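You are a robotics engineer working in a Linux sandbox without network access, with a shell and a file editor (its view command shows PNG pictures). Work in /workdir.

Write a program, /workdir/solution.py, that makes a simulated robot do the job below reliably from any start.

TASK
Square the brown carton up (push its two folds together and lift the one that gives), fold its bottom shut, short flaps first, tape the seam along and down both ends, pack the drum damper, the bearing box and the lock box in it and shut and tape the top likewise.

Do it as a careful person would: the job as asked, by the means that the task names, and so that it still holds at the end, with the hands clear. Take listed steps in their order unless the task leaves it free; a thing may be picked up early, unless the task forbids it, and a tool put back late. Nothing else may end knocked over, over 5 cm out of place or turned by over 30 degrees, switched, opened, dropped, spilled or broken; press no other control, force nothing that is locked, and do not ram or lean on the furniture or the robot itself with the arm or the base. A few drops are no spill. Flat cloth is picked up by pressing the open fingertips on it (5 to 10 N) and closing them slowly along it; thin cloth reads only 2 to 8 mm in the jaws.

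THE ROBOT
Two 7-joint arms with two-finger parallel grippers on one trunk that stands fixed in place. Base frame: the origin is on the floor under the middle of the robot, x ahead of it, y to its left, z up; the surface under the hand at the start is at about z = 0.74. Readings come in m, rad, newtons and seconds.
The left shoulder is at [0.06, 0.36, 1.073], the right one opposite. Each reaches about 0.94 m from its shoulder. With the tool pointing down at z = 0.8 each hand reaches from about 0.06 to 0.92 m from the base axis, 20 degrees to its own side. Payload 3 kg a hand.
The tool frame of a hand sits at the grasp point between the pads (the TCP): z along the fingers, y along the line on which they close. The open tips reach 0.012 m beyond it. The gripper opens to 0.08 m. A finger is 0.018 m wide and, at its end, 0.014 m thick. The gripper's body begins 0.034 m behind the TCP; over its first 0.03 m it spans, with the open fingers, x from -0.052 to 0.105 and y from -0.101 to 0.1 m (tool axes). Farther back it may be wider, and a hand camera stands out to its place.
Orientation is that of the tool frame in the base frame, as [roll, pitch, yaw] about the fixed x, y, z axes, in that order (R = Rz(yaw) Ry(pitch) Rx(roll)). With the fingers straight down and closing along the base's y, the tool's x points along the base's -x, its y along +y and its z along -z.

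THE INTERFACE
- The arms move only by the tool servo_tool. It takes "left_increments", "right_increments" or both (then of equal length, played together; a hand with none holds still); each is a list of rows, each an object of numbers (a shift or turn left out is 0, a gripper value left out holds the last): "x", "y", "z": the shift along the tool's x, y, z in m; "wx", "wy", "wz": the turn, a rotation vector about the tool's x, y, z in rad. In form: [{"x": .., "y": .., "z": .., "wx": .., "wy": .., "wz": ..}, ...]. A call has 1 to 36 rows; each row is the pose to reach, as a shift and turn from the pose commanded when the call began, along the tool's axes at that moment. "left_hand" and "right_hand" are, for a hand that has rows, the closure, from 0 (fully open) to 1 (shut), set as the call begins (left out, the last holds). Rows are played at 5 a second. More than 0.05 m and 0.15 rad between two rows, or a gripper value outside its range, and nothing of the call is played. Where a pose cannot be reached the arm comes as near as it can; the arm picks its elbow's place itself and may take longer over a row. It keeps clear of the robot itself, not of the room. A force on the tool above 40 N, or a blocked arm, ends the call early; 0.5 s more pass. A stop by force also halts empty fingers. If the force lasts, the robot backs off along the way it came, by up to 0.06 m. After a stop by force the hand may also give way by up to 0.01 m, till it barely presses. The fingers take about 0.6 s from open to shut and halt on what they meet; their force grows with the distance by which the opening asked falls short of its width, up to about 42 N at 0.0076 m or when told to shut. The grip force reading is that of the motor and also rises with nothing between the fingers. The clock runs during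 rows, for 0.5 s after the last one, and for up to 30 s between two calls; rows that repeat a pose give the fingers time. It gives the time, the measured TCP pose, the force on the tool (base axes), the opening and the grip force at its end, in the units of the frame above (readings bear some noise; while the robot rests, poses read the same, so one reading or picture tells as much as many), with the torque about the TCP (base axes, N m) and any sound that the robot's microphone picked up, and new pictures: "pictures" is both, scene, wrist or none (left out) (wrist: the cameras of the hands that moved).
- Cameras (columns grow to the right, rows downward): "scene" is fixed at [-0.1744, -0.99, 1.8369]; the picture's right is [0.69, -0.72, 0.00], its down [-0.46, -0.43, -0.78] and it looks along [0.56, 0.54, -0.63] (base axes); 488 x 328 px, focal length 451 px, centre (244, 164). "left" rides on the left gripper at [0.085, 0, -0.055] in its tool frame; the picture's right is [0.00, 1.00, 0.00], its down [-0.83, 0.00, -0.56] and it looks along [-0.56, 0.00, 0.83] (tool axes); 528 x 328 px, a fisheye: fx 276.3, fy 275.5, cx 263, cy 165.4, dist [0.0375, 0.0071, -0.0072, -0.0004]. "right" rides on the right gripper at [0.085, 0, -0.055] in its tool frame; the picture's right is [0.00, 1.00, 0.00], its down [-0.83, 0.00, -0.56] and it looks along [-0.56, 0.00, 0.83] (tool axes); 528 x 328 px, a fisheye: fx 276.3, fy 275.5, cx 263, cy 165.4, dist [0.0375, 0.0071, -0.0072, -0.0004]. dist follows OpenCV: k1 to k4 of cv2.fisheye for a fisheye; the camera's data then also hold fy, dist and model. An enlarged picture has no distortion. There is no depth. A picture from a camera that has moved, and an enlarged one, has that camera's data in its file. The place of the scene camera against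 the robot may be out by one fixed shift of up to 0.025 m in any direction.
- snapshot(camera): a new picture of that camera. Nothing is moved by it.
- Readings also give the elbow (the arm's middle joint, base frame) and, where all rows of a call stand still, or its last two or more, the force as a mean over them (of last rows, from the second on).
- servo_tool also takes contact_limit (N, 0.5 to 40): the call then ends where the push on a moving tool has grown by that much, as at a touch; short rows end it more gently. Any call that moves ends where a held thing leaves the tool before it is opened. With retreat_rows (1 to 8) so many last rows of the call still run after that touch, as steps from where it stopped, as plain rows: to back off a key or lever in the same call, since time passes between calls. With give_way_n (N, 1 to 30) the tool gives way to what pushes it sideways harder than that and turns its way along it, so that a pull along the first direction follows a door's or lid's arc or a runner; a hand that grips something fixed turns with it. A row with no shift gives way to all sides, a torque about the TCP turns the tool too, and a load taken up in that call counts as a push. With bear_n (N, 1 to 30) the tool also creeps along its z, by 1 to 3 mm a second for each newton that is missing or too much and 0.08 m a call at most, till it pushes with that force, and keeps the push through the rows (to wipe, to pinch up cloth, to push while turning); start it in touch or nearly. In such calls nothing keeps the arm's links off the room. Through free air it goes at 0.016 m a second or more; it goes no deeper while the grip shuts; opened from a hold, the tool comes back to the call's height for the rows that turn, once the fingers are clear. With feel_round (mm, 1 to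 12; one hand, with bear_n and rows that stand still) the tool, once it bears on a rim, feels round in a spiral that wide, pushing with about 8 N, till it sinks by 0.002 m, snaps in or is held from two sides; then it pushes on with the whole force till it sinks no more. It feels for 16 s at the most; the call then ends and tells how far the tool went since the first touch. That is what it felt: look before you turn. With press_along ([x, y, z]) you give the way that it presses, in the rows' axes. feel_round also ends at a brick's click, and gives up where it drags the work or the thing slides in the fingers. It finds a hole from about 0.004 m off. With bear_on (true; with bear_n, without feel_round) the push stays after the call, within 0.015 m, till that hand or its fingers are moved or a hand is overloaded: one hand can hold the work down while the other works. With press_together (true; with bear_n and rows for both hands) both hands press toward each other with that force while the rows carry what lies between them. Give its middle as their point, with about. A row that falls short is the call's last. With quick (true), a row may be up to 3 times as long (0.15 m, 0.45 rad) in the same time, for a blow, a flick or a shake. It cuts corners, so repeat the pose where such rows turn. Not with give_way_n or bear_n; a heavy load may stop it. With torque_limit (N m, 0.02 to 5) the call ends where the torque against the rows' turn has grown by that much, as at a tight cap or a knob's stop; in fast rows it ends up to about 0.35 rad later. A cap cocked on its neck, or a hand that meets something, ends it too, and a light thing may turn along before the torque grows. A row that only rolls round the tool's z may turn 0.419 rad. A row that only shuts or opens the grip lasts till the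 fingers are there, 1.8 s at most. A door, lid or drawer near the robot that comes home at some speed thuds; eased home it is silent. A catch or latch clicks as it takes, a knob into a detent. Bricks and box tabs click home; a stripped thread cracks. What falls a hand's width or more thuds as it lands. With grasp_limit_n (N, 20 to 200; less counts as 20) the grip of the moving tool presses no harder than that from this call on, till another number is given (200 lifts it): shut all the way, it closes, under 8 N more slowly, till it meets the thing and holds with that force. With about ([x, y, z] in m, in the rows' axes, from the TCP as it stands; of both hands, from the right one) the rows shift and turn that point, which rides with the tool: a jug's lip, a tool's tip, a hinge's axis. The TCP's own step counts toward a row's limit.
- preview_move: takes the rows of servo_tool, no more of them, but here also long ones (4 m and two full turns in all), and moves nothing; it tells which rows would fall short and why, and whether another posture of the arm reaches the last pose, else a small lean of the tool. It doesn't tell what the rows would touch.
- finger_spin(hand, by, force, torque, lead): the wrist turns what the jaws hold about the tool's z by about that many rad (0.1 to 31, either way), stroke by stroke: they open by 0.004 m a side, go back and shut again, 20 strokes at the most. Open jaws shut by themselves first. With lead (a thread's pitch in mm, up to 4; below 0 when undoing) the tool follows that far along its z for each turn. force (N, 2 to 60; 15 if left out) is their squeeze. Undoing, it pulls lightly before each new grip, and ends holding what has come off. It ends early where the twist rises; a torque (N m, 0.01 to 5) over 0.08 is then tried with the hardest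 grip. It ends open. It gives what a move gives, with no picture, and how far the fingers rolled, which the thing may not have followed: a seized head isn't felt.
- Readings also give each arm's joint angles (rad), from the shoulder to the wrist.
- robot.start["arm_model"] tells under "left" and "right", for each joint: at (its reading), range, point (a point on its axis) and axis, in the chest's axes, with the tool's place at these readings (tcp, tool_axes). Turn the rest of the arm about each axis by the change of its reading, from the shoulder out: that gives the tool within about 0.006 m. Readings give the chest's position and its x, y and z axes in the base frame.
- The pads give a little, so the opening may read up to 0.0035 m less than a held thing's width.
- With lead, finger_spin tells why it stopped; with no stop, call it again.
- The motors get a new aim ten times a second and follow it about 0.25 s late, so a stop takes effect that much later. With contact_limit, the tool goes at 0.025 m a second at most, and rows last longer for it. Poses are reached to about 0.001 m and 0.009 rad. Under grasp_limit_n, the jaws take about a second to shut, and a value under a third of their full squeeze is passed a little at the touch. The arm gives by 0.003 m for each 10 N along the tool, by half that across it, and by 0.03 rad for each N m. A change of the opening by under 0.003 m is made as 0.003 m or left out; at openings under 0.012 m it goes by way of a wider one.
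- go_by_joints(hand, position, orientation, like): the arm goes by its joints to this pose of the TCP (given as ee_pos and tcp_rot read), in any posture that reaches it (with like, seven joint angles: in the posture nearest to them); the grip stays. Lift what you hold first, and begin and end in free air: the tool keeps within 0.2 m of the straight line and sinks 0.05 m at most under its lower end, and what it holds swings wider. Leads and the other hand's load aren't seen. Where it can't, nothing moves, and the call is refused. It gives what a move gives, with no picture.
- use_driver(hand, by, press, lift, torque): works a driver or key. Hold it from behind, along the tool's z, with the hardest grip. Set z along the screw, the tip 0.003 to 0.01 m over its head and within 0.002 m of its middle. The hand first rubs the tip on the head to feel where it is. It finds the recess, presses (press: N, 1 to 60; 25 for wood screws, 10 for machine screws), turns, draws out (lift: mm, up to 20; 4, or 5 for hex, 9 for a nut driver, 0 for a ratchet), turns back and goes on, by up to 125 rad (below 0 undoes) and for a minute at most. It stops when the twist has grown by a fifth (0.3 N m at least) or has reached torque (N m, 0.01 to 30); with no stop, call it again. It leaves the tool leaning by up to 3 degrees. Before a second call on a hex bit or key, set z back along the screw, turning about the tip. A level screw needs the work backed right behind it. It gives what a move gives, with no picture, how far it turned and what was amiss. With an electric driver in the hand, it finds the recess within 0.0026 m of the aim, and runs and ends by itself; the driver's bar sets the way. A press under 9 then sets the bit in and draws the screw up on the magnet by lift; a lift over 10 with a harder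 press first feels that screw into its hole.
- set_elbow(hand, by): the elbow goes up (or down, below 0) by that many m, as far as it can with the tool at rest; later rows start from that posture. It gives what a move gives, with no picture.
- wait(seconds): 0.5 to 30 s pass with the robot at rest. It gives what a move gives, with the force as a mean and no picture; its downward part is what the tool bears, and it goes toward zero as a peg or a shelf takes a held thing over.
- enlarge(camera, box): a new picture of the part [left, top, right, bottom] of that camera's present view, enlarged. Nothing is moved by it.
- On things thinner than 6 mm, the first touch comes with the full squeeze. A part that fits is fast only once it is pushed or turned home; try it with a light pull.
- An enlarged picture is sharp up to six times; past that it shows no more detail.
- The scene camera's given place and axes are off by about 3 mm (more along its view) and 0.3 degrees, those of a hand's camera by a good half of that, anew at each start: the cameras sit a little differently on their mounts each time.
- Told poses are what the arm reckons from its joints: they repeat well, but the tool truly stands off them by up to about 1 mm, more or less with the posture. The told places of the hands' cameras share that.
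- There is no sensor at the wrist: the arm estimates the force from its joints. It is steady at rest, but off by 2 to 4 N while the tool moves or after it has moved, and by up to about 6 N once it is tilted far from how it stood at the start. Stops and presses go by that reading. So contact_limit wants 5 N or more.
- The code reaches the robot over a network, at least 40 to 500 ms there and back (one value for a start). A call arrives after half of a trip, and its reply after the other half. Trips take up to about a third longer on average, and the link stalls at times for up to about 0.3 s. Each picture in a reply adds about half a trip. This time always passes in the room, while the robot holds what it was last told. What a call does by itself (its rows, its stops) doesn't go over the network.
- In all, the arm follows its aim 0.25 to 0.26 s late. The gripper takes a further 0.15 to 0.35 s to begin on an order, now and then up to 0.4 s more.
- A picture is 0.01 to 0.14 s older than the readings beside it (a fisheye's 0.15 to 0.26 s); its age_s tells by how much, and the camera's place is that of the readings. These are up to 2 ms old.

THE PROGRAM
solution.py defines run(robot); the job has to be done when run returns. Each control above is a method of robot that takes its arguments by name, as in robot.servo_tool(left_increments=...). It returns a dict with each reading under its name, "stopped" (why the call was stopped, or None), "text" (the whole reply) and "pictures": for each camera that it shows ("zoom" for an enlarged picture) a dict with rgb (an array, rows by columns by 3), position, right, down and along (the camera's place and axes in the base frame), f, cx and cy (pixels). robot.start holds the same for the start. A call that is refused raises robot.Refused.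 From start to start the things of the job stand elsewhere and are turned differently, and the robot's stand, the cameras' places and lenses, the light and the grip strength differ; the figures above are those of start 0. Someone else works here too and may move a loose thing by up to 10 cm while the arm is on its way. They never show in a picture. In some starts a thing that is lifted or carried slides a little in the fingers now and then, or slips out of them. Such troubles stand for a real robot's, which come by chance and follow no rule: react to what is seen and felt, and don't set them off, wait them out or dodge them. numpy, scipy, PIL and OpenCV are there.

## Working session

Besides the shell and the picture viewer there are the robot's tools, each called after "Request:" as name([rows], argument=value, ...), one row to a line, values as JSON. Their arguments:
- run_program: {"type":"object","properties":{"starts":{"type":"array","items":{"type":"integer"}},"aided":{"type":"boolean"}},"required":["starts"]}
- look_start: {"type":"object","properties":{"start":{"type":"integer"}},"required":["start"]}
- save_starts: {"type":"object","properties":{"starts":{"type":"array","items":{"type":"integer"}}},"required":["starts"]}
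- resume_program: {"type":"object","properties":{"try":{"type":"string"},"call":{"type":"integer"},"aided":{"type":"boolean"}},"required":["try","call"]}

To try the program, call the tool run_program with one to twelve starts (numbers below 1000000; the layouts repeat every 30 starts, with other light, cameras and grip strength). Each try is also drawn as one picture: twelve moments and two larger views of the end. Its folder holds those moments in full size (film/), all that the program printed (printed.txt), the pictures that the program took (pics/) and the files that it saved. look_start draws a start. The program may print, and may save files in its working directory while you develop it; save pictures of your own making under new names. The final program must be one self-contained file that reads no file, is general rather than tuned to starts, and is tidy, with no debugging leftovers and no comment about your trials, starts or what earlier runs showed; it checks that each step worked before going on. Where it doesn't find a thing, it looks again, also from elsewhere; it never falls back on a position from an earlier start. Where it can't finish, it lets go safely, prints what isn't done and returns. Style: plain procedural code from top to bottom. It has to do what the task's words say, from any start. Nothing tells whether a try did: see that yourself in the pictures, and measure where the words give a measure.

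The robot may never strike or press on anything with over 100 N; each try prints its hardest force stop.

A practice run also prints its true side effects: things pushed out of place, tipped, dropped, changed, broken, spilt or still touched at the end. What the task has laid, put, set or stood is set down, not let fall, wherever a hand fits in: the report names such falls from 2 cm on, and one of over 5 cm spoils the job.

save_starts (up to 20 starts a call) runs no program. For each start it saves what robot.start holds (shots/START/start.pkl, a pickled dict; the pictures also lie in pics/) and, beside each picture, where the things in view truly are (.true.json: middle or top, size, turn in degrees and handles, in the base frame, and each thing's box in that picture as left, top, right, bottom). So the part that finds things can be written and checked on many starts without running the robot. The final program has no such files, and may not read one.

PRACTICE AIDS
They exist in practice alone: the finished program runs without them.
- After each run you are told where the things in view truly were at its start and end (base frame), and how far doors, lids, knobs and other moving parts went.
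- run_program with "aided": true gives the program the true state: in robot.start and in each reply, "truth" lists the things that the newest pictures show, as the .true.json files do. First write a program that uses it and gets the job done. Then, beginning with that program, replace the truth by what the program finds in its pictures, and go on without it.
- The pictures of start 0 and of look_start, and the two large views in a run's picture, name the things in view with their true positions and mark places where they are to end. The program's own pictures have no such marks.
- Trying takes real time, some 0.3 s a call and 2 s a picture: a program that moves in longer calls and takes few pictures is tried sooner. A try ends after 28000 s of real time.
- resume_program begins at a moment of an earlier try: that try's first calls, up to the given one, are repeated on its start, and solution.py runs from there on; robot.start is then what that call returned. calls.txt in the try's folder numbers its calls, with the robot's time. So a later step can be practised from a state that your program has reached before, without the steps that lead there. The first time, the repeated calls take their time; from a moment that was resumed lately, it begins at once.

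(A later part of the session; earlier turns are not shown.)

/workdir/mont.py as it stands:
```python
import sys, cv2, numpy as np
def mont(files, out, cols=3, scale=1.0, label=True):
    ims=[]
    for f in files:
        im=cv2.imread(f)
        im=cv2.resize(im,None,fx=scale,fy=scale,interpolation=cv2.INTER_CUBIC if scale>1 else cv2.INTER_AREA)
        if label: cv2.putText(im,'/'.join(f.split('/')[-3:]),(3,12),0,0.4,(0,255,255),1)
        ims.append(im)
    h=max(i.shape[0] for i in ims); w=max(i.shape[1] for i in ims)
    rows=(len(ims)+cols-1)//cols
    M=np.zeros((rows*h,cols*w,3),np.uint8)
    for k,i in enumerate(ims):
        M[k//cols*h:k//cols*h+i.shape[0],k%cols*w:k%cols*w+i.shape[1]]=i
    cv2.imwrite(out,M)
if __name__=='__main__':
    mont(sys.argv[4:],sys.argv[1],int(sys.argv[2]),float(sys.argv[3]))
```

```bash
cd /workdir; cat p2_see.py
```

```text
# ---------------------------------------------------------------- seeing

# A hand's camera in the tool frame: its place and the way it looks.
CAMERA_PLACE, CAMERA_VIEW = np.array([0.085, 0, -0.055]), np.array([-0.56, 0, 0.83])
KEY_COLOUR = {DAMPER: "red", BEARING: "blue", LOCK: "yellow"}


def plane(xs, ys, z):
    return np.stack(np.broadcast_arrays(np.reshape(xs, (-1, 1)), np.reshape(ys, (1, -1)), z), axis=-1)


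def sample(picture, points):
    """A fisheye picture's tones at a grid of points; NaN where they are out of view or behind the open fingers."""
    x, y, z = np.moveaxis((points - picture["position"]) @ np.array([picture["right"], picture["down"], picture["along"]]).T, -1, 0)
    angle = np.arctan2(np.hypot(x, y), z)
    scale = angle * np.polyval([*picture["dist"][::-1], 1], angle ** 2) / (np.hypot(x, y) + 1e-9)
    right, down = np.float32(x * scale), np.float32(y * scale)
    tones = cv2.remap(picture["tones"], np.float32(picture["cx"] - 0.5 + picture["f"] * right), np.float32(picture["cy"] - 0.5 + picture["fy"] * down),
                      cv2.INTER_LINEAR, borderValue=(np.nan,) * 3)
    tones[(down > 0.21) & (abs(right) > 0.32) & (abs(right) < 0.36 + 0.85 * down) | (down > 0.55) | (angle > 1.2)] = np.nan
    return tones


def rays(picture, pixels):
    """The directions, in the base frame, in which a fisheye picture sees the pixels (column, row)."""
    lens = np.array([[picture["f"], 0, picture["cx"] - 0.5], [0, picture["fy"], picture["cy"] - 0.5], [0, 0, 1]])
    flat = cv2.fisheye.undistortPoints(np.asarray(pixels, float).reshape(-1, 1, 2), lens, np.array(picture["dist"], float))[:, 0]
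    return flat @ np.array([picture["right"], picture["down"]]) + picture["along"]


def with_tones(picture):
    """Add the logarithms of red / green, green / blue and brightness, each against that of the grey table."""
    red, green, blue = np.moveaxis(np.log(cv2.GaussianBlur(np.float32(picture["rgb"]), (0, 0), 0.6) + 3), -1, 0)
    picture["tones"] = np.dstack([red - green, green - blue, green])
    table = sample(picture, plane(np.arange(0.58, 0.87, 0.01), np.arange(-0.7, 0.4, 0.01), TABLE)).reshape(-1, 3)
    table = table[np.abs(table[:, :2]).max(axis=1) < 0.17]
    picture["tones"] -= np.median(table if len(table) else np.zeros((1, 3)), axis=0).astype(np.float32)
    return picture


def look(hands=HANDS):
    """Pictures from the resting hands. Each camera's place is tied to its tool's pose, since the moves go by that."""
    S.reply = S.robot.wait(seconds=0.5)
    pictures = [dict(S.robot.snapshot(camera=hand)["pictures"][hand]) for hand in hands]
    for hand, picture in zip(hands, pictures):
        picture["position"] = picture["position"] + np.clip(at(measured(hand), CAMERA_PLACE) - picture["position"], -0.003, 0.003)
    return [with_tones(picture) for picture in pictures]


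def evidence(tones, colour):
    """From 1 where the tones surely are of that colour to -1 where they are not; 0 where nothing is seen."""
    warm, yellow, bright = np.moveaxis(tones, -1, 0)
    margins = {"card": [yellow - 0.17, warm - 0.06, 0.6 - warm, 1.0 - yellow],
               "tape": [yellow - 0.52, warm - 0.28, 0.62 - warm],
               "red": [warm - 0.42, warm - yellow - 0.15],
               "gun": [warm - 0.25, warm + yellow - 0.5],
               "blue": [-yellow - 0.2, -warm - 0.13],
               "yellow": [yellow - 0.55, yellow - 2.8 * warm - 0.05],
               "white": [0.2 - np.hypot(warm, yellow), (bright - 0.35) / 2],
               "table": [0.09 - np.hypot(warm, yellow), (0.5 - abs(bright)) / 2],
               "part": [np.maximum(np.maximum(abs(yellow) - 0.2, warm - 0.3), (bright - 0.5) / 2)]}[colour]
    return np.float32(np.nan_to_num(np.clip(np.min(margins, axis=0) / 0.08, -1, 1)))


def spots(pictures, colour, height, least):
    """Where the patches of a colour with at least so many pixels lie if they are at that height, the largest first."""
    found = []
    for picture in pictures:
        _, _, stats, middles = cv2.connectedComponentsWithStats(np.uint8(evidence(picture["tones"], colour) > 0))
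        for area, middle in zip(stats[1:, cv2.CC_STAT_AREA], middles[1:]):
            ray = rays(picture, middle)[0] if area >= least else Z
            if ray[2] < 0:
                found.append((area, picture["position"] + ray * (height - picture["position"][2]) / ray[2]))
    return [place for _, place in sorted(found, key=lambda entry: -entry[0])]


def fit(pictures, middle, radius, model, starts, steps):
    """Move a model near middle till its outline covers its colours best in the pictures.

    The model turns values into convex pieces for each colour. Returns the values, their score and
    a quality up to 1 that tells how well the first colour fills its outline and ends at it.
    """
    views = []
    for picture in pictures:
        along, distance = unit(middle - picture["position"]), np.linalg.norm(middle - picture["position"])
        right = unit(np.cross(picture["down"], along))
        axes = np.array([right, np.cross(along, right), along])
        reach = np.tan(np.arcsin(min(radius / distance, 0.72)))
        half = int(min(550 * reach, 210))
        tones = sample(picture, picture["position"] + plane(*[np.linspace(-reach, reach, 2 * half + 1)] * 2, 1.0)[..., [1, 0, 2]] @ axes)
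        views.append(SimpleNamespace(place=picture["position"], axes=axes, focal=half / reach, half=half, seen=~np.isnan(tones[..., 0]),
                                     area=(reach / half) ** 2, maps={colour: evidence(tones, colour) for colour in model(starts[0])}))

    def outline(view, pieces):
        mask = np.zeros(view.seen.shape, np.uint8)
        for piece in pieces:
            local = (piece - view.place) @ view.axes.T
            cv2.fillConvexPoly(mask, cv2.convexHull(np.int32(16 * (view.focal * local[:, :2] / local[:, 2:] + view.half) + 0.5)), 1, shift=4)
        return mask

    def score(values):
        masks = [(view, colour, outline(view, pieces)) for colour, pieces in model(values).items() for view in views]
        return sum(cv2.mean(view.maps[colour], mask)[0] * cv2.countNonZero(mask) * view.area for view, colour, mask in masks)

    best = max(np.array(starts, float), key=score)
    top = score(best)
    for scale in (1, 0.5, 0.25, 0.12, 0.06, 0.03):
        for _ in range(12):
            before = top
            for step in np.diag(steps)[np.array(steps) > 0] * scale:
                for trial in (best + step, best - step):
                    gain = score(trial) - top
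                    if gain > 0.0002 * abs(top):
                        best, top = trial, top + gain
                        break
            if top == before:
                break
    (colour, pieces), inside, around, whole = next(iter(model(best).items())), [], [], 0
    for view in views:
        mask = outline(view, pieces)
        inside += list(view.maps[colour][view.seen & (mask > 0)] > 0)
        around += list(view.maps[colour][view.seen & (cv2.dilate(mask, np.ones((25, 25))) > cv2.dilate(mask, np.ones((11, 11))))] < 0)
        whole = max(whole, np.sum(view.seen & (mask > 0)) / max(mask.sum(), 1))
    return best, top, min(np.mean(inside), np.mean(around)) if whole > 0.5 and around else 0.0


def find(pictures, places, radius, model, period, enough):
    """Fit a model that lies on the table at one of the places, turned any way. Returns the best pose and its score."""
    def placed(values):
        return {colour: [at(on_table(*values), piece) for piece in pieces] for colour, pieces in model.items()}

    fits, tried = [(None, 0)], []
    for x, y, z in places:
        if 0.42 < x < 1.02 and -0.85 < y < 0.55 and len(tried) < 4 and all(np.hypot(x - a, y - b) > radius / 4 for a, b in tried):
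            tried.append((x, y))
            starts = [(x + back * cos(yaw), y + back * sin(yaw), yaw) for yaw in range(0, period, 15) for back in (0, radius / 3)]
            values, score, quality = fit(pictures, np.array([x, y, z]), radius, placed, starts, (radius / 10, radius / 10, 10))
            if quality > enough:
                fits.append((on_table(*values), score * min(quality, 0.8)))
    return max(fits, key=lambda entry: entry[1])


def cylinder(start, end, radius):
    axis = unit(np.subtract(end, start))
    side = unit(np.cross(axis, Y))
    ring = np.array([radius * (side * cos(a) + np.cross(axis, side) * sin(a)) for a in range(0, 360, 20)])
    return np.vstack([ring + start, ring + end])


def see_table(pictures):
    """Measure where the table's front and left edges are."""
    xs, ys = np.arange(0.4, 0.86, 0.005), np.arange(-0.7, 0.7, 0.005)
    bare = np.uint8(np.any([evidence(sample(picture, plane(xs, ys, TABLE)), "table") > 0 for picture in pictures], axis=0))
    _, labels, stats, _ = cv2.connectedComponentsWithStats(cv2.morphologyEx(bare, cv2.MORPH_OPEN, np.ones((5, 5))))
    must(len(stats) > 1, "the table is not to be seen")
    bare = labels == 1 + np.argmax(stats[1:, cv2.CC_STAT_AREA])
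    S.edge = np.percentile(xs[np.argmax(bare[:, bare.any(axis=0)], axis=0)], 35)
    S.left_edge = np.median(ys[-1 - np.argmax(bare[bare.any(axis=1), ::-1], axis=1)])


def is_table(points):
    return points[:, 0].min() > S.edge and points[:, 1].max() < S.left_edge


def see_flat(pictures):
    """The pose of the flat carton's middle, with y toward its left fold."""
    half = np.array([WALL / 2 + FLAP, (LENGTH + WIDTH + BOARD) / 2])
    T = find(pictures, spots(pictures, "card", TABLE, 3000), 0.3, {"card": [corners((*-half, 0), (*half, 2.4 * BOARD))]}, 180, 0.8)[0]
    return T if T is None else on_table(*T[:2, 3], wrap(bearing_of(T[:3, 0]), 180))


def see_gun(pictures):
    """The pose of the tape gun, if it lies with the red hub of its roll up."""
    handle, hub = corners((-0.15, -0.0275, 0.016), (-0.024, -0.0075, 0.043)), cylinder((0.038, 0.008, 0.053), (0.038, 0.008, 0.057), 0.036)
    model = {"gun": [handle, cylinder((0.038, 0.008, 0.005), (0.038, 0.008, 0.053), 0.054)], "red": [handle, hub]}
    return find(pictures, spots(pictures, "red", TABLE + 0.04, 150), 0.26, model, 360, 0.7)[0]


def without_others(picture, name):
    """The picture with the carton and the other boxes blanked out, since they may touch or hide the part."""
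    tones = picture["tones"]
    others = cv2.morphologyEx(np.uint8(evidence(tones, "card") > 0), cv2.MORPH_OPEN, np.ones((11, 11)))
    for colour in {"blue", "yellow"} - {KEY_COLOUR[name]}:
        for patch in cv2.findContours(np.uint8(evidence(tones, colour) > 0), cv2.RETR_EXTERNAL, cv2.CHAIN_APPROX_SIMPLE)[0]:
            if len(patch) > 12:
                cv2.fillConvexPoly(others, cv2.convexHull(patch), 1)
    return dict(picture, tones=np.where(cv2.dilate(others, np.ones((3, 3)))[..., None], np.float32(np.nan), tones))


def see_part(pictures, name, near=None):
    """A part's pose and its size as it lies; the damper's x points toward its rod. A box that shows its label on top lies flat."""
    length, width, height = PARTS[name]
    pictures = [without_others(picture, name) for picture in pictures]
    places = spots(pictures, KEY_COLOUR[name], TABLE + height / 2, 15)
    if name == DAMPER:
        body, ring = (cylinder((a, 0, 0.0135), (b, 0, 0.0135), 0.013) for a, b in ((-0.062, -0.002), (-0.002, 0.014)))
        eyes = [cylinder((x, 0, 0.008), (x, 0, 0.019), 0.011) for x in (-0.072, 0.072)]
        found = [(*find(pictures, places, 0.13, {"white": [body], "red": [ring], "part": eyes}, 360, 0.5), PARTS[name])]
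    else:
        found, (likely, odds) = [], (PARTS[name], 1.04) if near is None else (near.size, 1.1)
        for size in [(length, width, height), (length, height, width)] + [(height, width, length)] * (length > width):
            box = corners((-size[0] / 2, -size[1] / 2, 0), (size[0] / 2, size[1] / 2, size[2]))
            T, score = find(pictures, places, 0.1, {"part": [box]}, 180, 0.5)
            top = plane(*(np.linspace(-0.3, 0.3, 7) * side for side in size[:2]), size[2])
            if size == PARTS[name] or T is not None and sum(evidence(sample(picture, at(T, top)), KEY_COLOUR[name]).mean() for picture in pictures) > 0.3:
                found.append((T, score * (odds if size == likely else 1), size))
    T, _, size = max(found, key=lambda entry: entry[1])
    if T is None:
        return None
    if name != DAMPER and near is not None:
        yaw = bearing_of(near.pose[:3, 0])
        T = on_table(*T[:2, 3], yaw + wrap(bearing_of(T[:3, 0]) - yaw, 90 if size[0] == size[1] else 180))
    return SimpleNamespace(name=name, size=size, pose=T)


def panels(carton):
    """The corners of the carton's walls and flaps in its own frame: x along it, z toward the end being worked on."""
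    result = []
    for out, along, half, span, low, upper in ((X, Y, LENGTH / 2, WIDTH / 2, BOARD, carton.short), (-X, Y, LENGTH / 2, WIDTH / 2, BOARD, carton.short),
                                               (Y, X, WIDTH / 2, LENGTH / 2, 0, carton.long[0]), (-Y, X, WIDTH / 2, LENGTH / 2, 0, carton.long[1])):
        height = WALL / 2 - low
        result.append(corners((half, -span, -height), (half + BOARD, span, height)) @ np.array([out, along, Z]))
        for up, angle in ((Z, upper), (-Z, carton.lower)):
            axes = np.array([out * cos(angle) + up * sin(angle), along, up * cos(angle) - out * sin(angle)])
            result.append(out * (half + BOARD / 2) + up * height + corners((-BOARD / 2, 0.002 - span, 0), (BOARD / 2, span - 0.002, FLAP)) @ axes)
    return [panel + carton.shear * panel[:, 1:2] * X for panel in result]


def see_carton(pictures, guess):
    """The squared carton, lying on the same side as the guess: its pose, its shear and, if it stands, those upper flaps that have been bent."""
    def carton(values):
        x, y, turn, shear, short, *long = np.minimum(values, 90)
        return SimpleNamespace(pose=pose(guess.pose[:3, 3] + [x, y, 0], rot(Z, turn) @ guess.pose[:3, :3]), shear=shear, short=short, long=long, lower=guess.lower)

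    def model(values):
        seen = carton(values)
        return {"card": list(at(seen.pose, panels(seen)))}

    bent = [32 * (angle != 0 and guess.pose[2, 2] > 0.9) for angle in (guess.short, *guess.long)]
    shifts = (0, -0.04, 0.04, -0.08, 0.08)
    starts = [(x, y, 0, guess.shear, guess.short, *guess.long) for x in shifts for y in shifts]
    values = fit(pictures, guess.pose[:3, 3], 0.28, model, starts, (0.02, 0.02, 8, 0, 0, 0, 0))[0]
    values, _, quality = fit(pictures, carton(values).pose[:3, 3], 0.21, model, [values], (0.008, 0.008, 4, 0.1, *bent))
    return carton(values) if quality > 0.75 else None


def see_inside(pictures, name):
    """Whether the part's colour shows through the carton's opening."""
    opening = S.carton.pose @ pose([0, 0, WALL / 2])
    places = spots(pictures, KEY_COLOUR[name], opening[2, 3], 12)
    return any(np.all(np.abs(at(inv(opening), place)[:2]) < (LENGTH / 2, WIDTH / 2)) for place in places)


def see_tape(pictures):
    """Whether tape lies on both sides of the seam from end to end, and from there well down both end walls.

    The last two pictures are those of the near and the far end.
    """
    seam = plane(np.linspace(-0.1, 0.1, 41), (-0.012, 0.012), WALL / 2 + BOARD)
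    legs = [plane(WALL / 2 - np.linspace(0.006, 0.046, 21), (-0.008, 0.008), end * (LENGTH / 2 + BOARD))[..., ::-1] for end in (-1, 1)]
    return all(np.any([evidence(sample(picture, at(S.carton.pose, points)), "tape") > 0 for picture in views], axis=0).mean() > 0.94
               for points, views in ((seam, pictures), (legs[0], pictures[-2:-1]), (legs[1], pictures[-1:])))


def see_slide(picture):
    """How far the held gun has slid toward its nose. At 0 its red handle still runs out of the top of the picture."""
    middle = round(picture["cx"])
    red, green, blue = np.median(picture["rgb"][:, middle - 10:middle + 10], axis=1).T
    is_handle = (red > 1.5 * np.maximum(green, blue) + 3) | (np.maximum(green, blue) < 14)
    first = int(np.argmax(np.convolve(np.r_[is_handle, np.ones(20)], np.ones(20), "valid") > 17))
    if first < 5:
        return 0.0
    gun = measured("right") @ inv(GUN_HOLD)
    camera, ray = at(inv(gun), picture["position"]), rays(picture, [middle, first])[0] @ gun[:3, :3]
    return float(min(camera[0] + ray[0] * (0.012 - camera[2]) / ray[2] + 0.1535, 0.12))
```

```bash
cd /workdir; ls runs/062_start61 | head -30; cat v/near.py; cat runs/062_start61/printed.txt | head -30; sed -n 1,80p runs/062_start61/seen.txt | cut -c1-200
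```

```text
calls.txt
film
film.png
legs_284.png
legs_376.png
legs_465.png
legs_555.png
legs_720.png
looks.json
moves.txt
pics
printed.txt
seen.txt
solution.py
states.json
import glob,re,sys
for d in sorted(sum([glob.glob('runs/%s_start*'%r) for r in sys.argv[1:]],[])):
    out=[]
    for line in open(d+'/moves.txt'):
        m=re.search(r'roll:\d+ r \[.*?\] F\[(.*?), .*?\] w0\.0(\d+) aim \[(.*?), (.*?)\] lag \[(.*?), .*?\](.*)',line)
        if m and float(m[3])<-105:
            if float(m[3])==-125: f0=float(m[1]); l0=float(m[5]); out.append('\n   '); continue
            if out: out.append('%d%s:%.1f/%.1f/%s%s'%(-float(m[3])-100,'' if m[4]=='-12.0' else 'v',f0-float(m[1]),l0-float(m[5]),m[2][1:],'r'*m[6].count('rip')+'S'*m[6].count('snap')))
    print(d[5:],*out)
Taping the bottom anew: the strip broke on the way.
Taping the bottom anew: the strip broke on the way.
Stopped: the tape does not hold the bottom shut. Not done: taping the bottom; turning the carton upright; spreading the top flaps; packing the drum damper; packing the bearing box; packing the lock box; folding the top shut; taping the top.
== finding the things #0 t0
   flat #4 None | ([0.702, -0.246], -31)
   gun #4 true [0.752, -0.517] -8 err [-0.8, -0.9] mm 0.5 deg
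   part #4 drum damper true [0.715, 0.014] -8 err [2.0, 1.0] mm 0.5 deg
   part #4 bearing box true [0.693, 0.201] -69 err [0.8, 1.9] mm -0.4 deg
   part #4 lock box true [0.84, 0.207] -35 err [-0.4, 1.6] mm -4.4 deg
== clearing a place to work on #4 t3
   part #8 drum damper true [0.715, 0.014] -8 err [-1.3, -0.7] mm -0.7 deg
   part #20 bearing box true [0.693, 0.201] -159 err [-1.4, 1.3] mm -0.4 deg
   part #32 lock box true [0.84, 0.207] -35 err [-1.5, 2.0] mm -0.3 deg
== squaring the carton up #40 t88
   flat #46 true [0.701, -0.246] -31 err [1.4, -0.4] mm 0.1 deg
   flat #56 true [0.658, -0.151] 1 err [2.2, -0.7] mm 0.3 deg
   carton #73 [0.6567, -0.075] yaw 1.2 shear -0.01 long [0.0, 0.0] dz 0.0002 tip 0.0 short [0.0, 0.1] other [0.0, 0.0, 0.0, -0.0] | SEEN [0.6585, -0.0739] yaw 1.3 shear -0.03 long [0.0, 0.0]
== standing it bottom up #73 t156
   carton #84 [0.6478, -0.08] yaw 1.0 shear 0.02 long [0.0, 0.0] dz -0.0002 tip 0.0 short [0.0, 0.1] other [0.1, 1.3, 0.0, -0.0] | SEEN [0.65, -0.079] yaw 0.5 shear 0.01 long [0.0, 0.0]
== folding the bottom shut #84 t176
   carton #93 [0.647, -0.08] yaw 1.1 shear 0.02 long [0.0, 0.0] dz -0.0002 tip 0.0 short [65.2, 66.2] other [0.8, 0.7, 0.0, -0.0] | SEEN [0.6488, -0.0788] yaw 0.5 shear 0.01 long [0.0, 0.0]
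   carton #103 [0.6555, -0.0795] yaw 0.4 shear 0.03 long [0.0, 0.0] dz -0.0002 tip 0.0 short [65.1, 66.1] other [0.8, 0.7, 0.0, -0.0] | SEEN [0.6584, -0.0776] yaw 0.3 shear 0.04 long [0.0, 0.0]
== taping the bottom #122 t257
   gun #126 None | ([0.751, -0.516], -7)
     ingrip #131 [3.0, -0.0, 1.0] mm grip 21
     ingrip #135 [3.0, -0.0, 1.0] mm grip 21
     ingrip #168 [4.0, -2.0, 1.0] mm grip 21
     ingrip #170 [5.0, -3.0, 1.0] mm grip 21
     ingrip #172 [4.0, 0.0, 1.0] mm grip 21
   gun #180 true [0.754, -0.515] -7 err [-0.7, 0.9] mm 0.6 deg
   carton #184 [0.656, -0.084] yaw 1.0 shear 0.04 long [90.0, 90.0] dz -0.0002 tip 0.0 short [89.7, 89.7] other [1.7, 1.3, 0.0, -0.0] | SEEN [0.6584, -0.0824] yaw 0.3 shear 0.04 long [90.0, 90.0]
   gun #200 None | ([0.753, -0.514], -6)
     ingrip #205 [3.0, -0.0, 0.0] mm grip 21
     ingrip #209 [3.0, 1.0, 1.0] mm grip 21
     ingrip #254 [5.0, -4.0, 2.0] mm grip 21
     ingrip #256 [5.0, -2.0, 2.0] mm grip 21
     ingrip #258 [4.0, 0.0, 1.0] mm grip 21
   gun #267 true [0.753, -0.515] -7 err [-0.1, 0.7] mm 0.6 deg
   carton #271 [0.6568, -0.0846] yaw 1.0 shear 0.04 long [90.0, 90.0] dz -0.0002 tip 0.0 short [89.7, 89.7] other [0.9, 1.4, 0.0, -0.0] | SEEN [0.6592, -0.0835] yaw 0.3 shear 0.04 long [82.0, 90.0]
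   tape #284 False ............................ ###############............. 
   gun #301 None | ([0.752, -0.514], -6)
     ingrip #306 [2.0, 0.0, 1.0] mm grip 21
     ingrip #310 [3.0, -0.0, 0.0] mm grip 21
     ingrip #346 [3.0, -2.0, 2.0] mm grip 22
     ingrip #348 [3.0, -2.0, 1.0] mm grip 21
     ingrip #350 [2.0, -0.0, -0.0] mm grip 21
   gun #359 true [0.752, -0.516] -7 err [-0.3, -1.5] mm -0.6 deg
   carton #363 [0.6572, -0.084] yaw 1.1 shear 0.04 long [90.0, 90.0] dz -0.0002 tip 0.0 short [89.8, 89.8] other [1.1, 1.1, 0.0, -0.0] | SEEN [0.6592, -0.0827] yaw 0.3 shear 0.04 long [82.0, 82.0]
   tape #376 False ............................ ###############............. 
   gun #392 None | ([0.751, -0.517], -7)
     ingrip #397 [2.0, 0.0, 0.0] mm grip 22
     ingrip #401 [3.0, -0.0, 0.0] mm grip 21
     ingrip #435 [5.0, -3.0, 2.0] mm grip 22
     ingrip #437 [5.0, -3.0, 1.0] mm grip 21
     ingrip #439 [4.0, 2.0, -1.0] mm grip 21
   gun #448 true [0.754, -0.516] -7 err [-0.6, 0.5] mm 0.3 deg
   carton #452 [0.6585, -0.0835] yaw 1.3 shear 0.04 long [90.0, 90.0] dz -0.0002 tip 0.0 short [89.7, 89.7] other [1.1, 1.1, 0.0, -0.0] | SEEN [0.6608, -0.0825] yaw 0.8 shear 0.04 long [82.0, 82.0]
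   tape #465 False ............................ ###############............. 
   gun #481 None | ([0.753, -0.515], -7)
     ingrip #486 [2.0, -0.0, -0.0] mm grip 22
     ingrip #490 [2.0, 0.0, -1.0] mm grip 21
     ingrip #525 [4.0, -2.0, 1.0] mm grip 21
     ingrip #527 [4.0, -2.0, 1.0] mm grip 21
     ingrip #529 [3.0, 1.0, -1.0] mm grip 21
   gun #538 true [0.753, -0.515] -7 err [-0.6, 0.6] mm 0.6 deg
   carton #542 [0.659, -0.0835] yaw 1.4 shear 0.04 long [90.0, 90.0] dz -0.0002 tip 0.0 short [89.8, 89.8] other [1.1, 1.0, 0.0, -0.0] | SEEN [0.6614, -0.0829] yaw 1.0 shear 0.04 long [82.0, 82.0]
   tape #555 False #........................... ###############............. 
   gun #571 None | ([0.753, -0.514], -6)
     ingrip #576 [1.0, 0.0, -1.0] mm grip 21
     ingrip #580 [2.0, 1.0, 0.0] mm grip 21
     ingrip #613 [3.0, -3.0, 1.0] mm grip 21
     ingrip #615 [2.0, -4.0, 1.0] mm grip 21
     ingrip #617 [2.0, 1.0, -0.0] mm grip 21
   gun #626 true [0.754, -0.516] -7 err [-0.7, 1.1] mm 0.6 deg
   carton #630 [0.6605, -0.0825] yaw 1.9 shear 0.04 long [90.0, 90.0] dz -0.0002 tip 0.0 short [89.7, 89.7] other [1.3, 1.1, 0.0, -0.0] | SEEN [0.6626, -0.0819] yaw 0.8 shear 0.04 long [82.0, 86.0]
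   gun #646 None | ([0.753, -0.515], -6)
     ingrip #651 [3.0, -0.0, 0.0] mm grip 21
     ingrip #655 [2.0, 0.0, 0.0] mm grip 21
     ingrip #690 [4.0, -2.0, 1.0] mm grip 21
     ingrip #692 [4.0, -2.0, 2.0] mm grip 21
     ingrip #694 [3.0, 1.0, 0.0] mm grip 22
   gun #703 true [0.752, -0.516] -7 err [-0.3, 0.8] mm 0.3 deg
   carton #707 [0.66, -0.083] yaw 1.7 shear 0.04 long [90.0, 90.0] dz -0.0002 tip 0.0 short [89.8, 89.8] other [0.8, 1.2, 0.0, -0.0] | SEEN [0.6626, -0.0819] yaw 0.8 shear 0.04 long [82.0, 90.0]
```

```bash
cd /workdir; python3 mont.py m.png 2 1 runs/062_start61/legs_284.png runs/062_start61/legs_720.png; python3 - <<'E'
import re
L=open('runs/062_start61/moves.txt').read().split('\n')
for l in L:
    m=re.match(r'\s*#?(\d+)',l)
    if m and 131<=int(m[1])<=176: print(l[:210])
E
```

```text
#134 t283 bring_gun:1261 r [0.8128, -0.0764, 1.0527] F[0.0, -3.0, -3.0] w0.0221
#138 t286 roll:1295 r [0.7978, -0.0763, 1.0534] F[4.6, -3.9, -2.9] w0.0221 aim [116.0, -50.5] lag [1.4, 1.4]
#139 t288 roll:1295 r [0.7917, -0.0766, 1.0538] F[5.8, -2.8, -2.7] w0.0223 aim [112.0, -50.5] lag [2.7, 1.6]
#140 t289 roll:1295 r [0.7875, -0.0769, 1.0537] F[5.6, -1.9, -3.7] w0.0226 aim [112.0, -50.5] lag [3.3, 1.5]
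#141 t291 roll:1295 r [0.7837, -0.0771, 1.0535] F[5.1, -3.0, -3.7] w0.0231 aim [112.0, -50.5] lag [4.1, 1.3]
#142 t292 roll:1295 r [0.7792, -0.0773, 1.0635] F[6.1, -1.1, -2.5] w0.0236 aim [112.0, -40.5] lag [2.9, 1.3] heard: rip
#143 t296 roll:1295 r [0.7793, -0.0771, 1.1121] F[2.7, -1.3, -2.0] w0.0232 aim [112.0, 8.0] lag [0.4, 1.7] heard: rip
#144 t298 roll:1295 r [0.766, -0.0776, 1.119] F[1.8, -3.3, 0.1] w0.0221 aim [99.0, 15.0] lag [-1.9, 1.9]
#145 t300 roll:1295 r [0.7658, -0.0778, 1.1188] F[2.0, -3.6, 6.0] w0.0221 aim [99.0, 11.5] lag [-1.9, 5.1] heard: snap, rip
#146 t301 roll:1295 r [0.7472, -0.0783, 1.1187] F[2.7, -2.3, 6.3] w0.0221 aim [80.0, 11.5] lag [-1.1, 5.0] heard: rip
#147 t304 roll:1295 r [0.7222, -0.0774, 1.1188] F[2.8, -2.2, 6.7] w0.0221 aim [55.0, 11.5] lag [-1.1, 5.1] heard: rip
#148 t306 roll:1295 r [0.6875, -0.0784, 1.1187] F[2.2, -1.0, 6.5] w0.0221 aim [20.0, 11.5] lag [-0.6, 4.9] heard: rip
#149 t308 lay_tape:1321 l [0.567, 0.0018, 0.9771] F[0.0, -2.0, 1.0] w0.0517
#150 t313 lay_tape:1322 l [0.664, -0.0204, 0.9541] F[-1.0, -0.0, 1.0] w0.0638
#151 t314 bear_down:1043 l [0.6641, -0.0201, 0.9333] F[-1.0, -0.0, 7.0] w0.0638
#152 t316 bear_down:1043 l [0.6641, -0.0201, 0.9333] F[-2.0, 0.0, 8.0] w0.0638
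#153 t317 bear_down:1043 l [0.6641, -0.0201, 0.9332] F[-2.0, 0.0, 10.0] w0.0638
#154 t322 roll:1295 r [0.586, -0.0791, 1.1181] F[2.1, -2.7, 6.0] w0.0221 aim [-34.5, 10.8] lag [0.8, 5.1] heard: rip, rip, rip
#155 t328 roll:1295 r [0.4651, -0.0797, 1.0988] F[-1.5, -1.4, -2.0] w0.0221 aim [-100.0, 10.0] lag [-4.9, 0.5] heard: rip, rip, rip
#156 t336 roll:1295 r [0.3773, -0.0805, 1.0285] F[1.6, -2.2, -3.0] w0.0221 aim [-125.0, -12.0] lag [-2.0, 0.6]
#157 t337 roll:1295 r [0.3811, -0.0802, 1.0283] F[0.0, -2.2, -2.3] w0.0221 aim [-121.0, -12.0] lag [-2.1, 0.5]
#158 t338 roll:1295 r [0.3831, -0.0799, 1.0283] F[0.4, -2.9, -3.7] w0.0221 aim [-119.0, -12.0] lag [-2.1, 0.5]
#159 t340 roll:1295 r [0.3845, -0.0805, 1.028] F[1.2, -3.0, -3.2] w0.0221 aim [-117.0, -12.0] lag [-2.7, 0.2]
#160 t341 roll:1295 r [0.387, -0.08, 1.0286] F[0.2, -3.2, -2.9] w0.0221 aim [-115.0, -12.0] lag [-2.2, 0.8]
#161 t342 roll:1295 r [0.3891, -0.0799, 1.0289] F[0.2, -3.9, -3.4] w0.0221 aim [-113.0, -12.0] lag [-2.0, 1.2]
#162 t343 roll:1295 r [0.3913, -0.0796, 1.0282] F[1.0, -3.7, -2.5] w0.0221 aim [-111.0, -12.0] lag [-1.8, 0.5]
#163 t345 roll:1295 r [0.3922, -0.08, 1.0285] F[-0.1, -3.3, -1.3] w0.0221 aim [-109.0, -12.0] lag [-2.4, 1.3]
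#164 t346 roll:1295 r [0.3938, -0.0801, 1.0285] F[-2.7, -2.6, -1.4] w0.0221 aim [-107.0, -12.0] lag [-3.4, 0.7]
#165 t347 roll:1295 r [0.3961, -0.0801, 1.0284] F[-2.8, -3.0, -2.7] w0.0223 aim [-105.0, -12.0] lag [-3.2, 0.4]
#166 t350 roll:1295 r [0.3982, -0.0796, 1.0062] F[-2.6, -3.7, -1.9] w0.0226 aim [-118.0, -34.5] lag [-3.1, 0.7]
#167 t351 withdraw_gun:1276 r [0.3786, -0.0801, 1.0135] F[2.0, -3.0, -3.0] w0.0226 Q4 [-0.01, -0.41, 0.48, 2.93, 2.19, 1.18, -0.49]
#169 t353 withdraw_gun:1277 r [0.3794, -0.2401, 1.0133] F[2.0, -3.0, -4.0] w0.0226 Q4 [-0.35, -0.44, 0.13, 2.99, 1.56, 1.44, -0.48] heard: snap
#171 t361 withdraw_gun:1279 r [0.6373, -0.3737, 0.8049] F[-0.0, -1.0, -4.0] w0.0221
#173 t363 tape_seam:1370 l [0.6437, 0.0806, 1.0782] F[-1.0, -1.0, 1.0] w0.0638
#174 t366 put_gun_back:1227 r [0.7074, -0.5275, 0.7833] F[-1.0, -1.0, -5.0] w0.0221
#175 t368 put_gun_back:1229 r [0.7074, -0.5273, 0.77] F[0.0, 0.0, 2.0] w0.0221
#176 t372 set_jaws:219 r [0.7062, -0.5273, 0.7702] F[2.0, -1.0, 1.0] w0.0480
```

View /workdir/m.png

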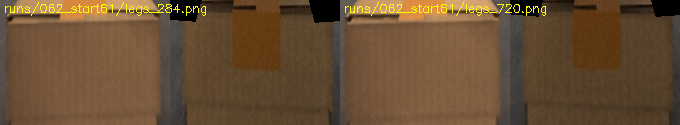

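```bash
cd /workdir; cat > v/far.py <<'E'
import glob,re,sys
for d in sorted(sum([glob.glob('runs/%s_start*'%r) for r in sys.argv[1:]],[])):
    out=[];x0=None
    for line in open(d+'/moves.txt'):
        m=re.search(r'roll:\d+ r \[(.*?),.*?\] F\[(.*?), .*?\] w0\.0(\d+) aim \[(.*?), (.*?)\] lag \[(.*?), .*?\](.*)',line)
        b=re.search(r'bring_gun:\d+ r \[(.*?),.*?\] F\[(.*?), .*?\] w0\.0(\d+)',line)
        if b: bx,bf,bw=float(b[1])*1000,float(b[2]),int(b[3])
        if m and float(m[4])>=98:
            if float(m[4])==116: out.append('\n  ')
            aim=float(m[1])*1000-bx+132
            if float(m[5])<0: out.append('%.0f:%.0f/%.1f/%d%s'%(aim,float(m[2])-bf,float(m[6]),int(m[3])-bw,'r'*m[7].count('rip')+'S'*m[7].count('snap')))
            elif 'snap' in m[7]: out.append('SNAP@%s,%s'%(m[4],m[5]))
    print(d[5:],*out)
E
python3 v/far.py 060 062
```

```text
060_start63 
   116:0/-0.1/0 108:4/6.0/0r 108:3/6.2/0 
   116:-1/3.6/0 110:4/10.3/0rrrSS 110:4/9.5/0rS
060_start68 
   117:3/3.3/0 113:4/6.3/2r 112:4/5.8/3 
   118:5/4.6/2r 117:5/5.0/2 117:4/4.7/2r
060_start69 
   117:3/2.8/0 112:5/7.3/0r 113:6/6.8/0 
   117:3/4.9/0 115:5/8.2/0r 116:4/6.6/0 116:4/6.5/0
060_start72 
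   118:4/2.1/0r 116:6/3.2/0 116:5/3.4/0 
   118:6/4.4/0r 118:5/3.4/0 118:5/3.5/0
060_start73
060_start74 
   116:2/3.6/0 112:8/7.8/0r 113:6/7.3/0r 
   117:5/3.2/0 113:8/7.1/0r 113:8/6.5/0 
   118:7/6.4/0r 119:6/5.5/0 119:4/5.4/0
060_start75 
   116:1/3.9/0 110:5/9.6/0r 110:5/8.8/0r 
   118:6/7.4/0 115:9/9.3/0r 116:5/8.1/0
060_start76 
   117:5/2.8/0 114:6/5.0/4r 113:4/4.3/4 
   117:3/2.3/0 113:4/3.9/4r 112:3/3.4/4 
   117:4/4.0/0 113:4/5.6/4r 112:4/5.4/4r 
   117:4/3.8/0r 117:4/4.5/0 116:3/3.4/4
062_start60 
   117:4/3.1/3 112:4/6.1/3 111:4/6.9/3 109:4/6.4/6r 
   118:4/5.1/3 115:5/6.0/3r 114:6/5.3/3
062_start61 
   117:5/1.4/0 111:6/2.7/2 107:6/3.3/5 103:5/4.1/10 98:6/2.9/15r SNAP@99.0,11.5 
   117:3/1.6/0 113:4/3.2/1 110:4/3.4/4 107:6/2.9/7 104:6/3.0/10r 
   117:1/2.2/0 110:5/6.1/1 106:4/6.6/5 102:4/6.3/8 98:5/6.5/13r 
   117:1/2.6/0 111:4/5.5/1 108:4/5.8/4 105:4/5.8/7 101:3/5.9/11r 
   117:1/2.3/0 110:4/4.6/1 106:5/4.3/5 102:4/4.8/10 98:4/5.4/15r 
   117:4/2.3/0 111:5/5.0/1r 109:4/4.9/2 107:5/5.0/5 106:6/5.0/7 SNAP@99.0,11.5 
   117:2/1.7/0 110:4/4.7/2 106:4/5.0/5 102:4/5.3/10 97:4/4.3/15r
062_start73 
   117:1/1.8/0 111:3/5.7/0 109:4/6.2/0 107:3/6.3/4 105:4/6.9/7r 
   118:6/6.3/0r 119:4/5.2/0 119:5/5.1/0rS
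062_start74 
   117:1/3.7/0 113:7/7.9/0r 114:2/6.5/0r 
   118:6/6.7/0r 118:6/6.7/0 117:4/6.7/0
062_start76 
   116:2/3.7/0 109:5/8.5/4r 108:5/8.4/4r 
   117:-0/3.9/0 111:2/6.5/4r 110:2/7.0/4 108:2/6.5/8
062_start77 
   116:0/1.2/0 109:4/4.2/4r 106:4/4.9/4 104:4/5.0/8 102:3/4.6/12 
   117:1/3.2/0 114:3/5.3/0r 113:3/4.7/0 SNAP@99.0,11.5 
   117:3/2.8/0 111:5/5.1/4r 109:6/5.4/4 107:6/5.2/8 104:6/5.0/8
062_start78 
   117:2/3.1/0 112:5/6.2/2 110:3/7.3/3 108:5/7.3/5 106:4/7.3/6r 
   117:3/3.4/0 113:6/6.0/2 112:5/6.6/5 110:5/6.3/5r 
   118:3/2.9/0 115:5/4.6/2r 115:4/3.8/2rS
062_start79 
   117:4/2.9/0 112:6/5.8/0 110:6/6.3/3 109:6/6.5/3 107:4/5.9/6r 
   117:5/3.5/0r 117:5/4.1/0 117:4/3.8/0rS
```

```bash
cd /workdir; for r in 057 058 059 060 061 062; do grep -H "snap" runs/${r}_start*/moves.txt 2>/dev/null | grep "roll:" | sed -E 's/.*runs\/([0-9a-z_]+)\/moves.txt:(#[0-9]+).*(aim \[[^]]*\]) (lag \[[^]]*\]) heard:(.*)/\1 \2 \3 \4 \5/' | grep -v "aim \[-11" ; done | head -40
```

```text
runs/057_start30/moves.txt:#167 t378 roll:1268 r [0.4379, -0.0766, 1.0282] F[2.0, 1.0, -4.0] w0.0219 Q4 [0.04, -0.26, 0.36, 2.73, 1.97, 1.05, -0.1] heard: snap, rip, snap
runs/057_start30/moves.txt:#334 t738 roll:1268 r [0.7941, -0.0851, 0.9875] F[10.0, 1.0, -4.0] w0.0221 heard: snap, rip
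runs/057_start30/moves.txt:#349 t789 roll:1268 r [0.4403, -0.0804, 0.952] F[2.0, 0.0, -5.0] w0.0219 Q4 [0.19, -0.01, 0.17, 2.7, 2.03, 1.08, -0.34] heard: snap, rip
runs/057_start30/moves.txt:#350 t791 roll:1268 r [0.4518, -0.0806, 0.9583] F[-1.0, -0.0, -4.0] w0.0219 Q4 [0.19, -0.01, 0.17, 2.66, 1.97, 1.06, -0.21] heard: snap
runs/057_start31/moves.txt:#156 t341 roll:1268 r [0.4498, -0.0833, 1.0308] F[-7.0, -1.0, -3.0] w0.0219 Q4 [-0.08, -0.24, 0.43, 2.68, 1.88, 1.1, 0.02] heard: snap
runs/057_start31/moves.txt:#319 t693 roll:1268 r [0.4391, -0.083, 0.9483] F[-4.0, -1.0, -6.0] w0.0219 Q4 [0.02, -0.0, 0.33, 2.7, 2.02, 1.09, -0.35] heard: snap, rip, snap
runs/057_start34/moves.txt:#138 t275 roll:1268 r [0.4475, -0.079, 1.034] F[-0.0, 2.0, -8.0] w0.0218 Q4 [-0.06, -0.25, 0.42, 2.69, 1.9, 1.08, 0.03] heard: snap
runs/057_start34/moves.txt:#285 t550 roll:1268 r [0.7919, -0.0863, 0.9862] F[7.0, 3.0, -9.0] w0.0218 heard: snap, rip
runs/057_start34/moves.txt:#301 t597 roll:1268 r [0.4347, -0.0694, 0.9527] F[-0.0, 2.0, -7.0] w0.0218 Q4 [-0.06, -0.03, 0.48, 2.71, 2.11, 1.05, -0.34] heard: snap, rip, snap
runs/057_start36/moves.txt:#147 t317 roll:1268 r [0.4517, -0.062, 1.0318] F[-8.0, -2.0, -2.0] w0.0220 Q4 [0.09, -0.21, 0.33, 2.66, 1.95, 1.01, 0.0] heard: snap
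runs/057_start36/moves.txt:#398 t814 roll:1268 r [0.4366, -0.0606, 0.9529] F[-6.0, -2.0, -3.0] w0.0220 Q4 [-0.14, -0.01, 0.57, 2.69, 2.11, 1.05, -0.35] heard: snap, rip, snap
runs/057_start37/moves.txt:#174 t347 roll:1268 r [0.4381, -0.0799, 1.0257] F[2.0, 4.0, -4.0] w0.0219 Q4 [-0.24, -0.29, 0.61, 2.73, 1.98, 1.14, -0.08] heard: snap
runs/057_start37/moves.txt:#342 t680 roll:1268 r [0.4353, -0.0688, 0.9478] F[1.0, 0.0, -3.0] w0.0219 Q4 [-0.27, -0.01, 0.68, 2.7, 2.11, 1.06, -0.37] heard: snap, rip, snap
runs/057_start41/moves.txt:#160 t335 roll:1268 r [0.4503, -0.0553, 1.0277] F[-4.0, 1.0, -4.0] w0.0220 Q4 [0.11, -0.19, 0.32, 2.65, 1.95, 1.0, -0.01] heard: snap
runs/057_start41/moves.txt:#324 t684 roll:1268 r [0.4343, -0.0523, 0.9481] F[-1.0, 1.0, -6.0] w0.0220 Q4 [0.32, 0.01, 0.14, 2.68, 2.14, 1.04, -0.38] heard: snap, rip
runs/057_start41/moves.txt:#325 t686 roll:1268 r [0.4459, -0.0524, 0.9545] F[-4.0, 0.0, -5.0] w0.0220 Q4 [0.31, 0.01, 0.13, 2.64, 2.07, 1.02, -0.24] heard: snap
runs/057_start49/moves.txt:#163 t329 roll:1268 r [0.4418, -0.0826, 1.0251] F[-3.0, 0.0, -4.0] w0.0221 Q4 [-0.05, -0.25, 0.41, 2.72, 1.94, 1.09, -0.1] heard: snap
runs/057_start49/moves.txt:#307 t602 roll:1268 r [0.7919, -0.0869, 0.9792] F[4.0, 0.0, -4.0] w0.0221 heard: rip, snap, rip
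runs/057_start49/moves.txt:#325 t653 roll:1268 r [0.4359, -0.073, 0.9516] F[-5.0, 0.0, -4.0] w0.0221 Q4 [0.27, -0.02, 0.13, 2.71, 2.09, 1.06, -0.35] heard: snap, rip, snap
059_start60 #386 aim [112.0, -40.5] lag [6.7, -2.0]  snap, rip
059_start60 #459 aim [112.0, -40.5] lag [4.2, -0.9]  snap, rip
059_start70 #313 aim [112.0, -40.5] lag [4.8, -0.3]  snap, rip
060_start63 #333 aim [112.0, -50.5] lag [10.3, -1.3]  rip, snap, rip, snap, rip
060_start63 #334 aim [112.0, -40.5] lag [9.5, -1.2]  snap, rip
062_start61 #145 aim [99.0, 11.5] lag [-1.9, 5.1]  snap, rip
062_start61 #590 aim [99.0, 11.5] lag [-0.6, 3.3]  snap, rip
062_start73 #326 aim [112.0, -40.5] lag [5.1, -0.0]  snap, rip
062_start77 #306 aim [99.0, 11.5] lag [-1.2, 2.7]  snap, rip
062_start78 #394 aim [112.0, -40.5] lag [3.8, -1.6]  snap, rip
062_start79 #328 aim [112.0, -40.5] lag [3.8, 0.5]  snap, rip
```

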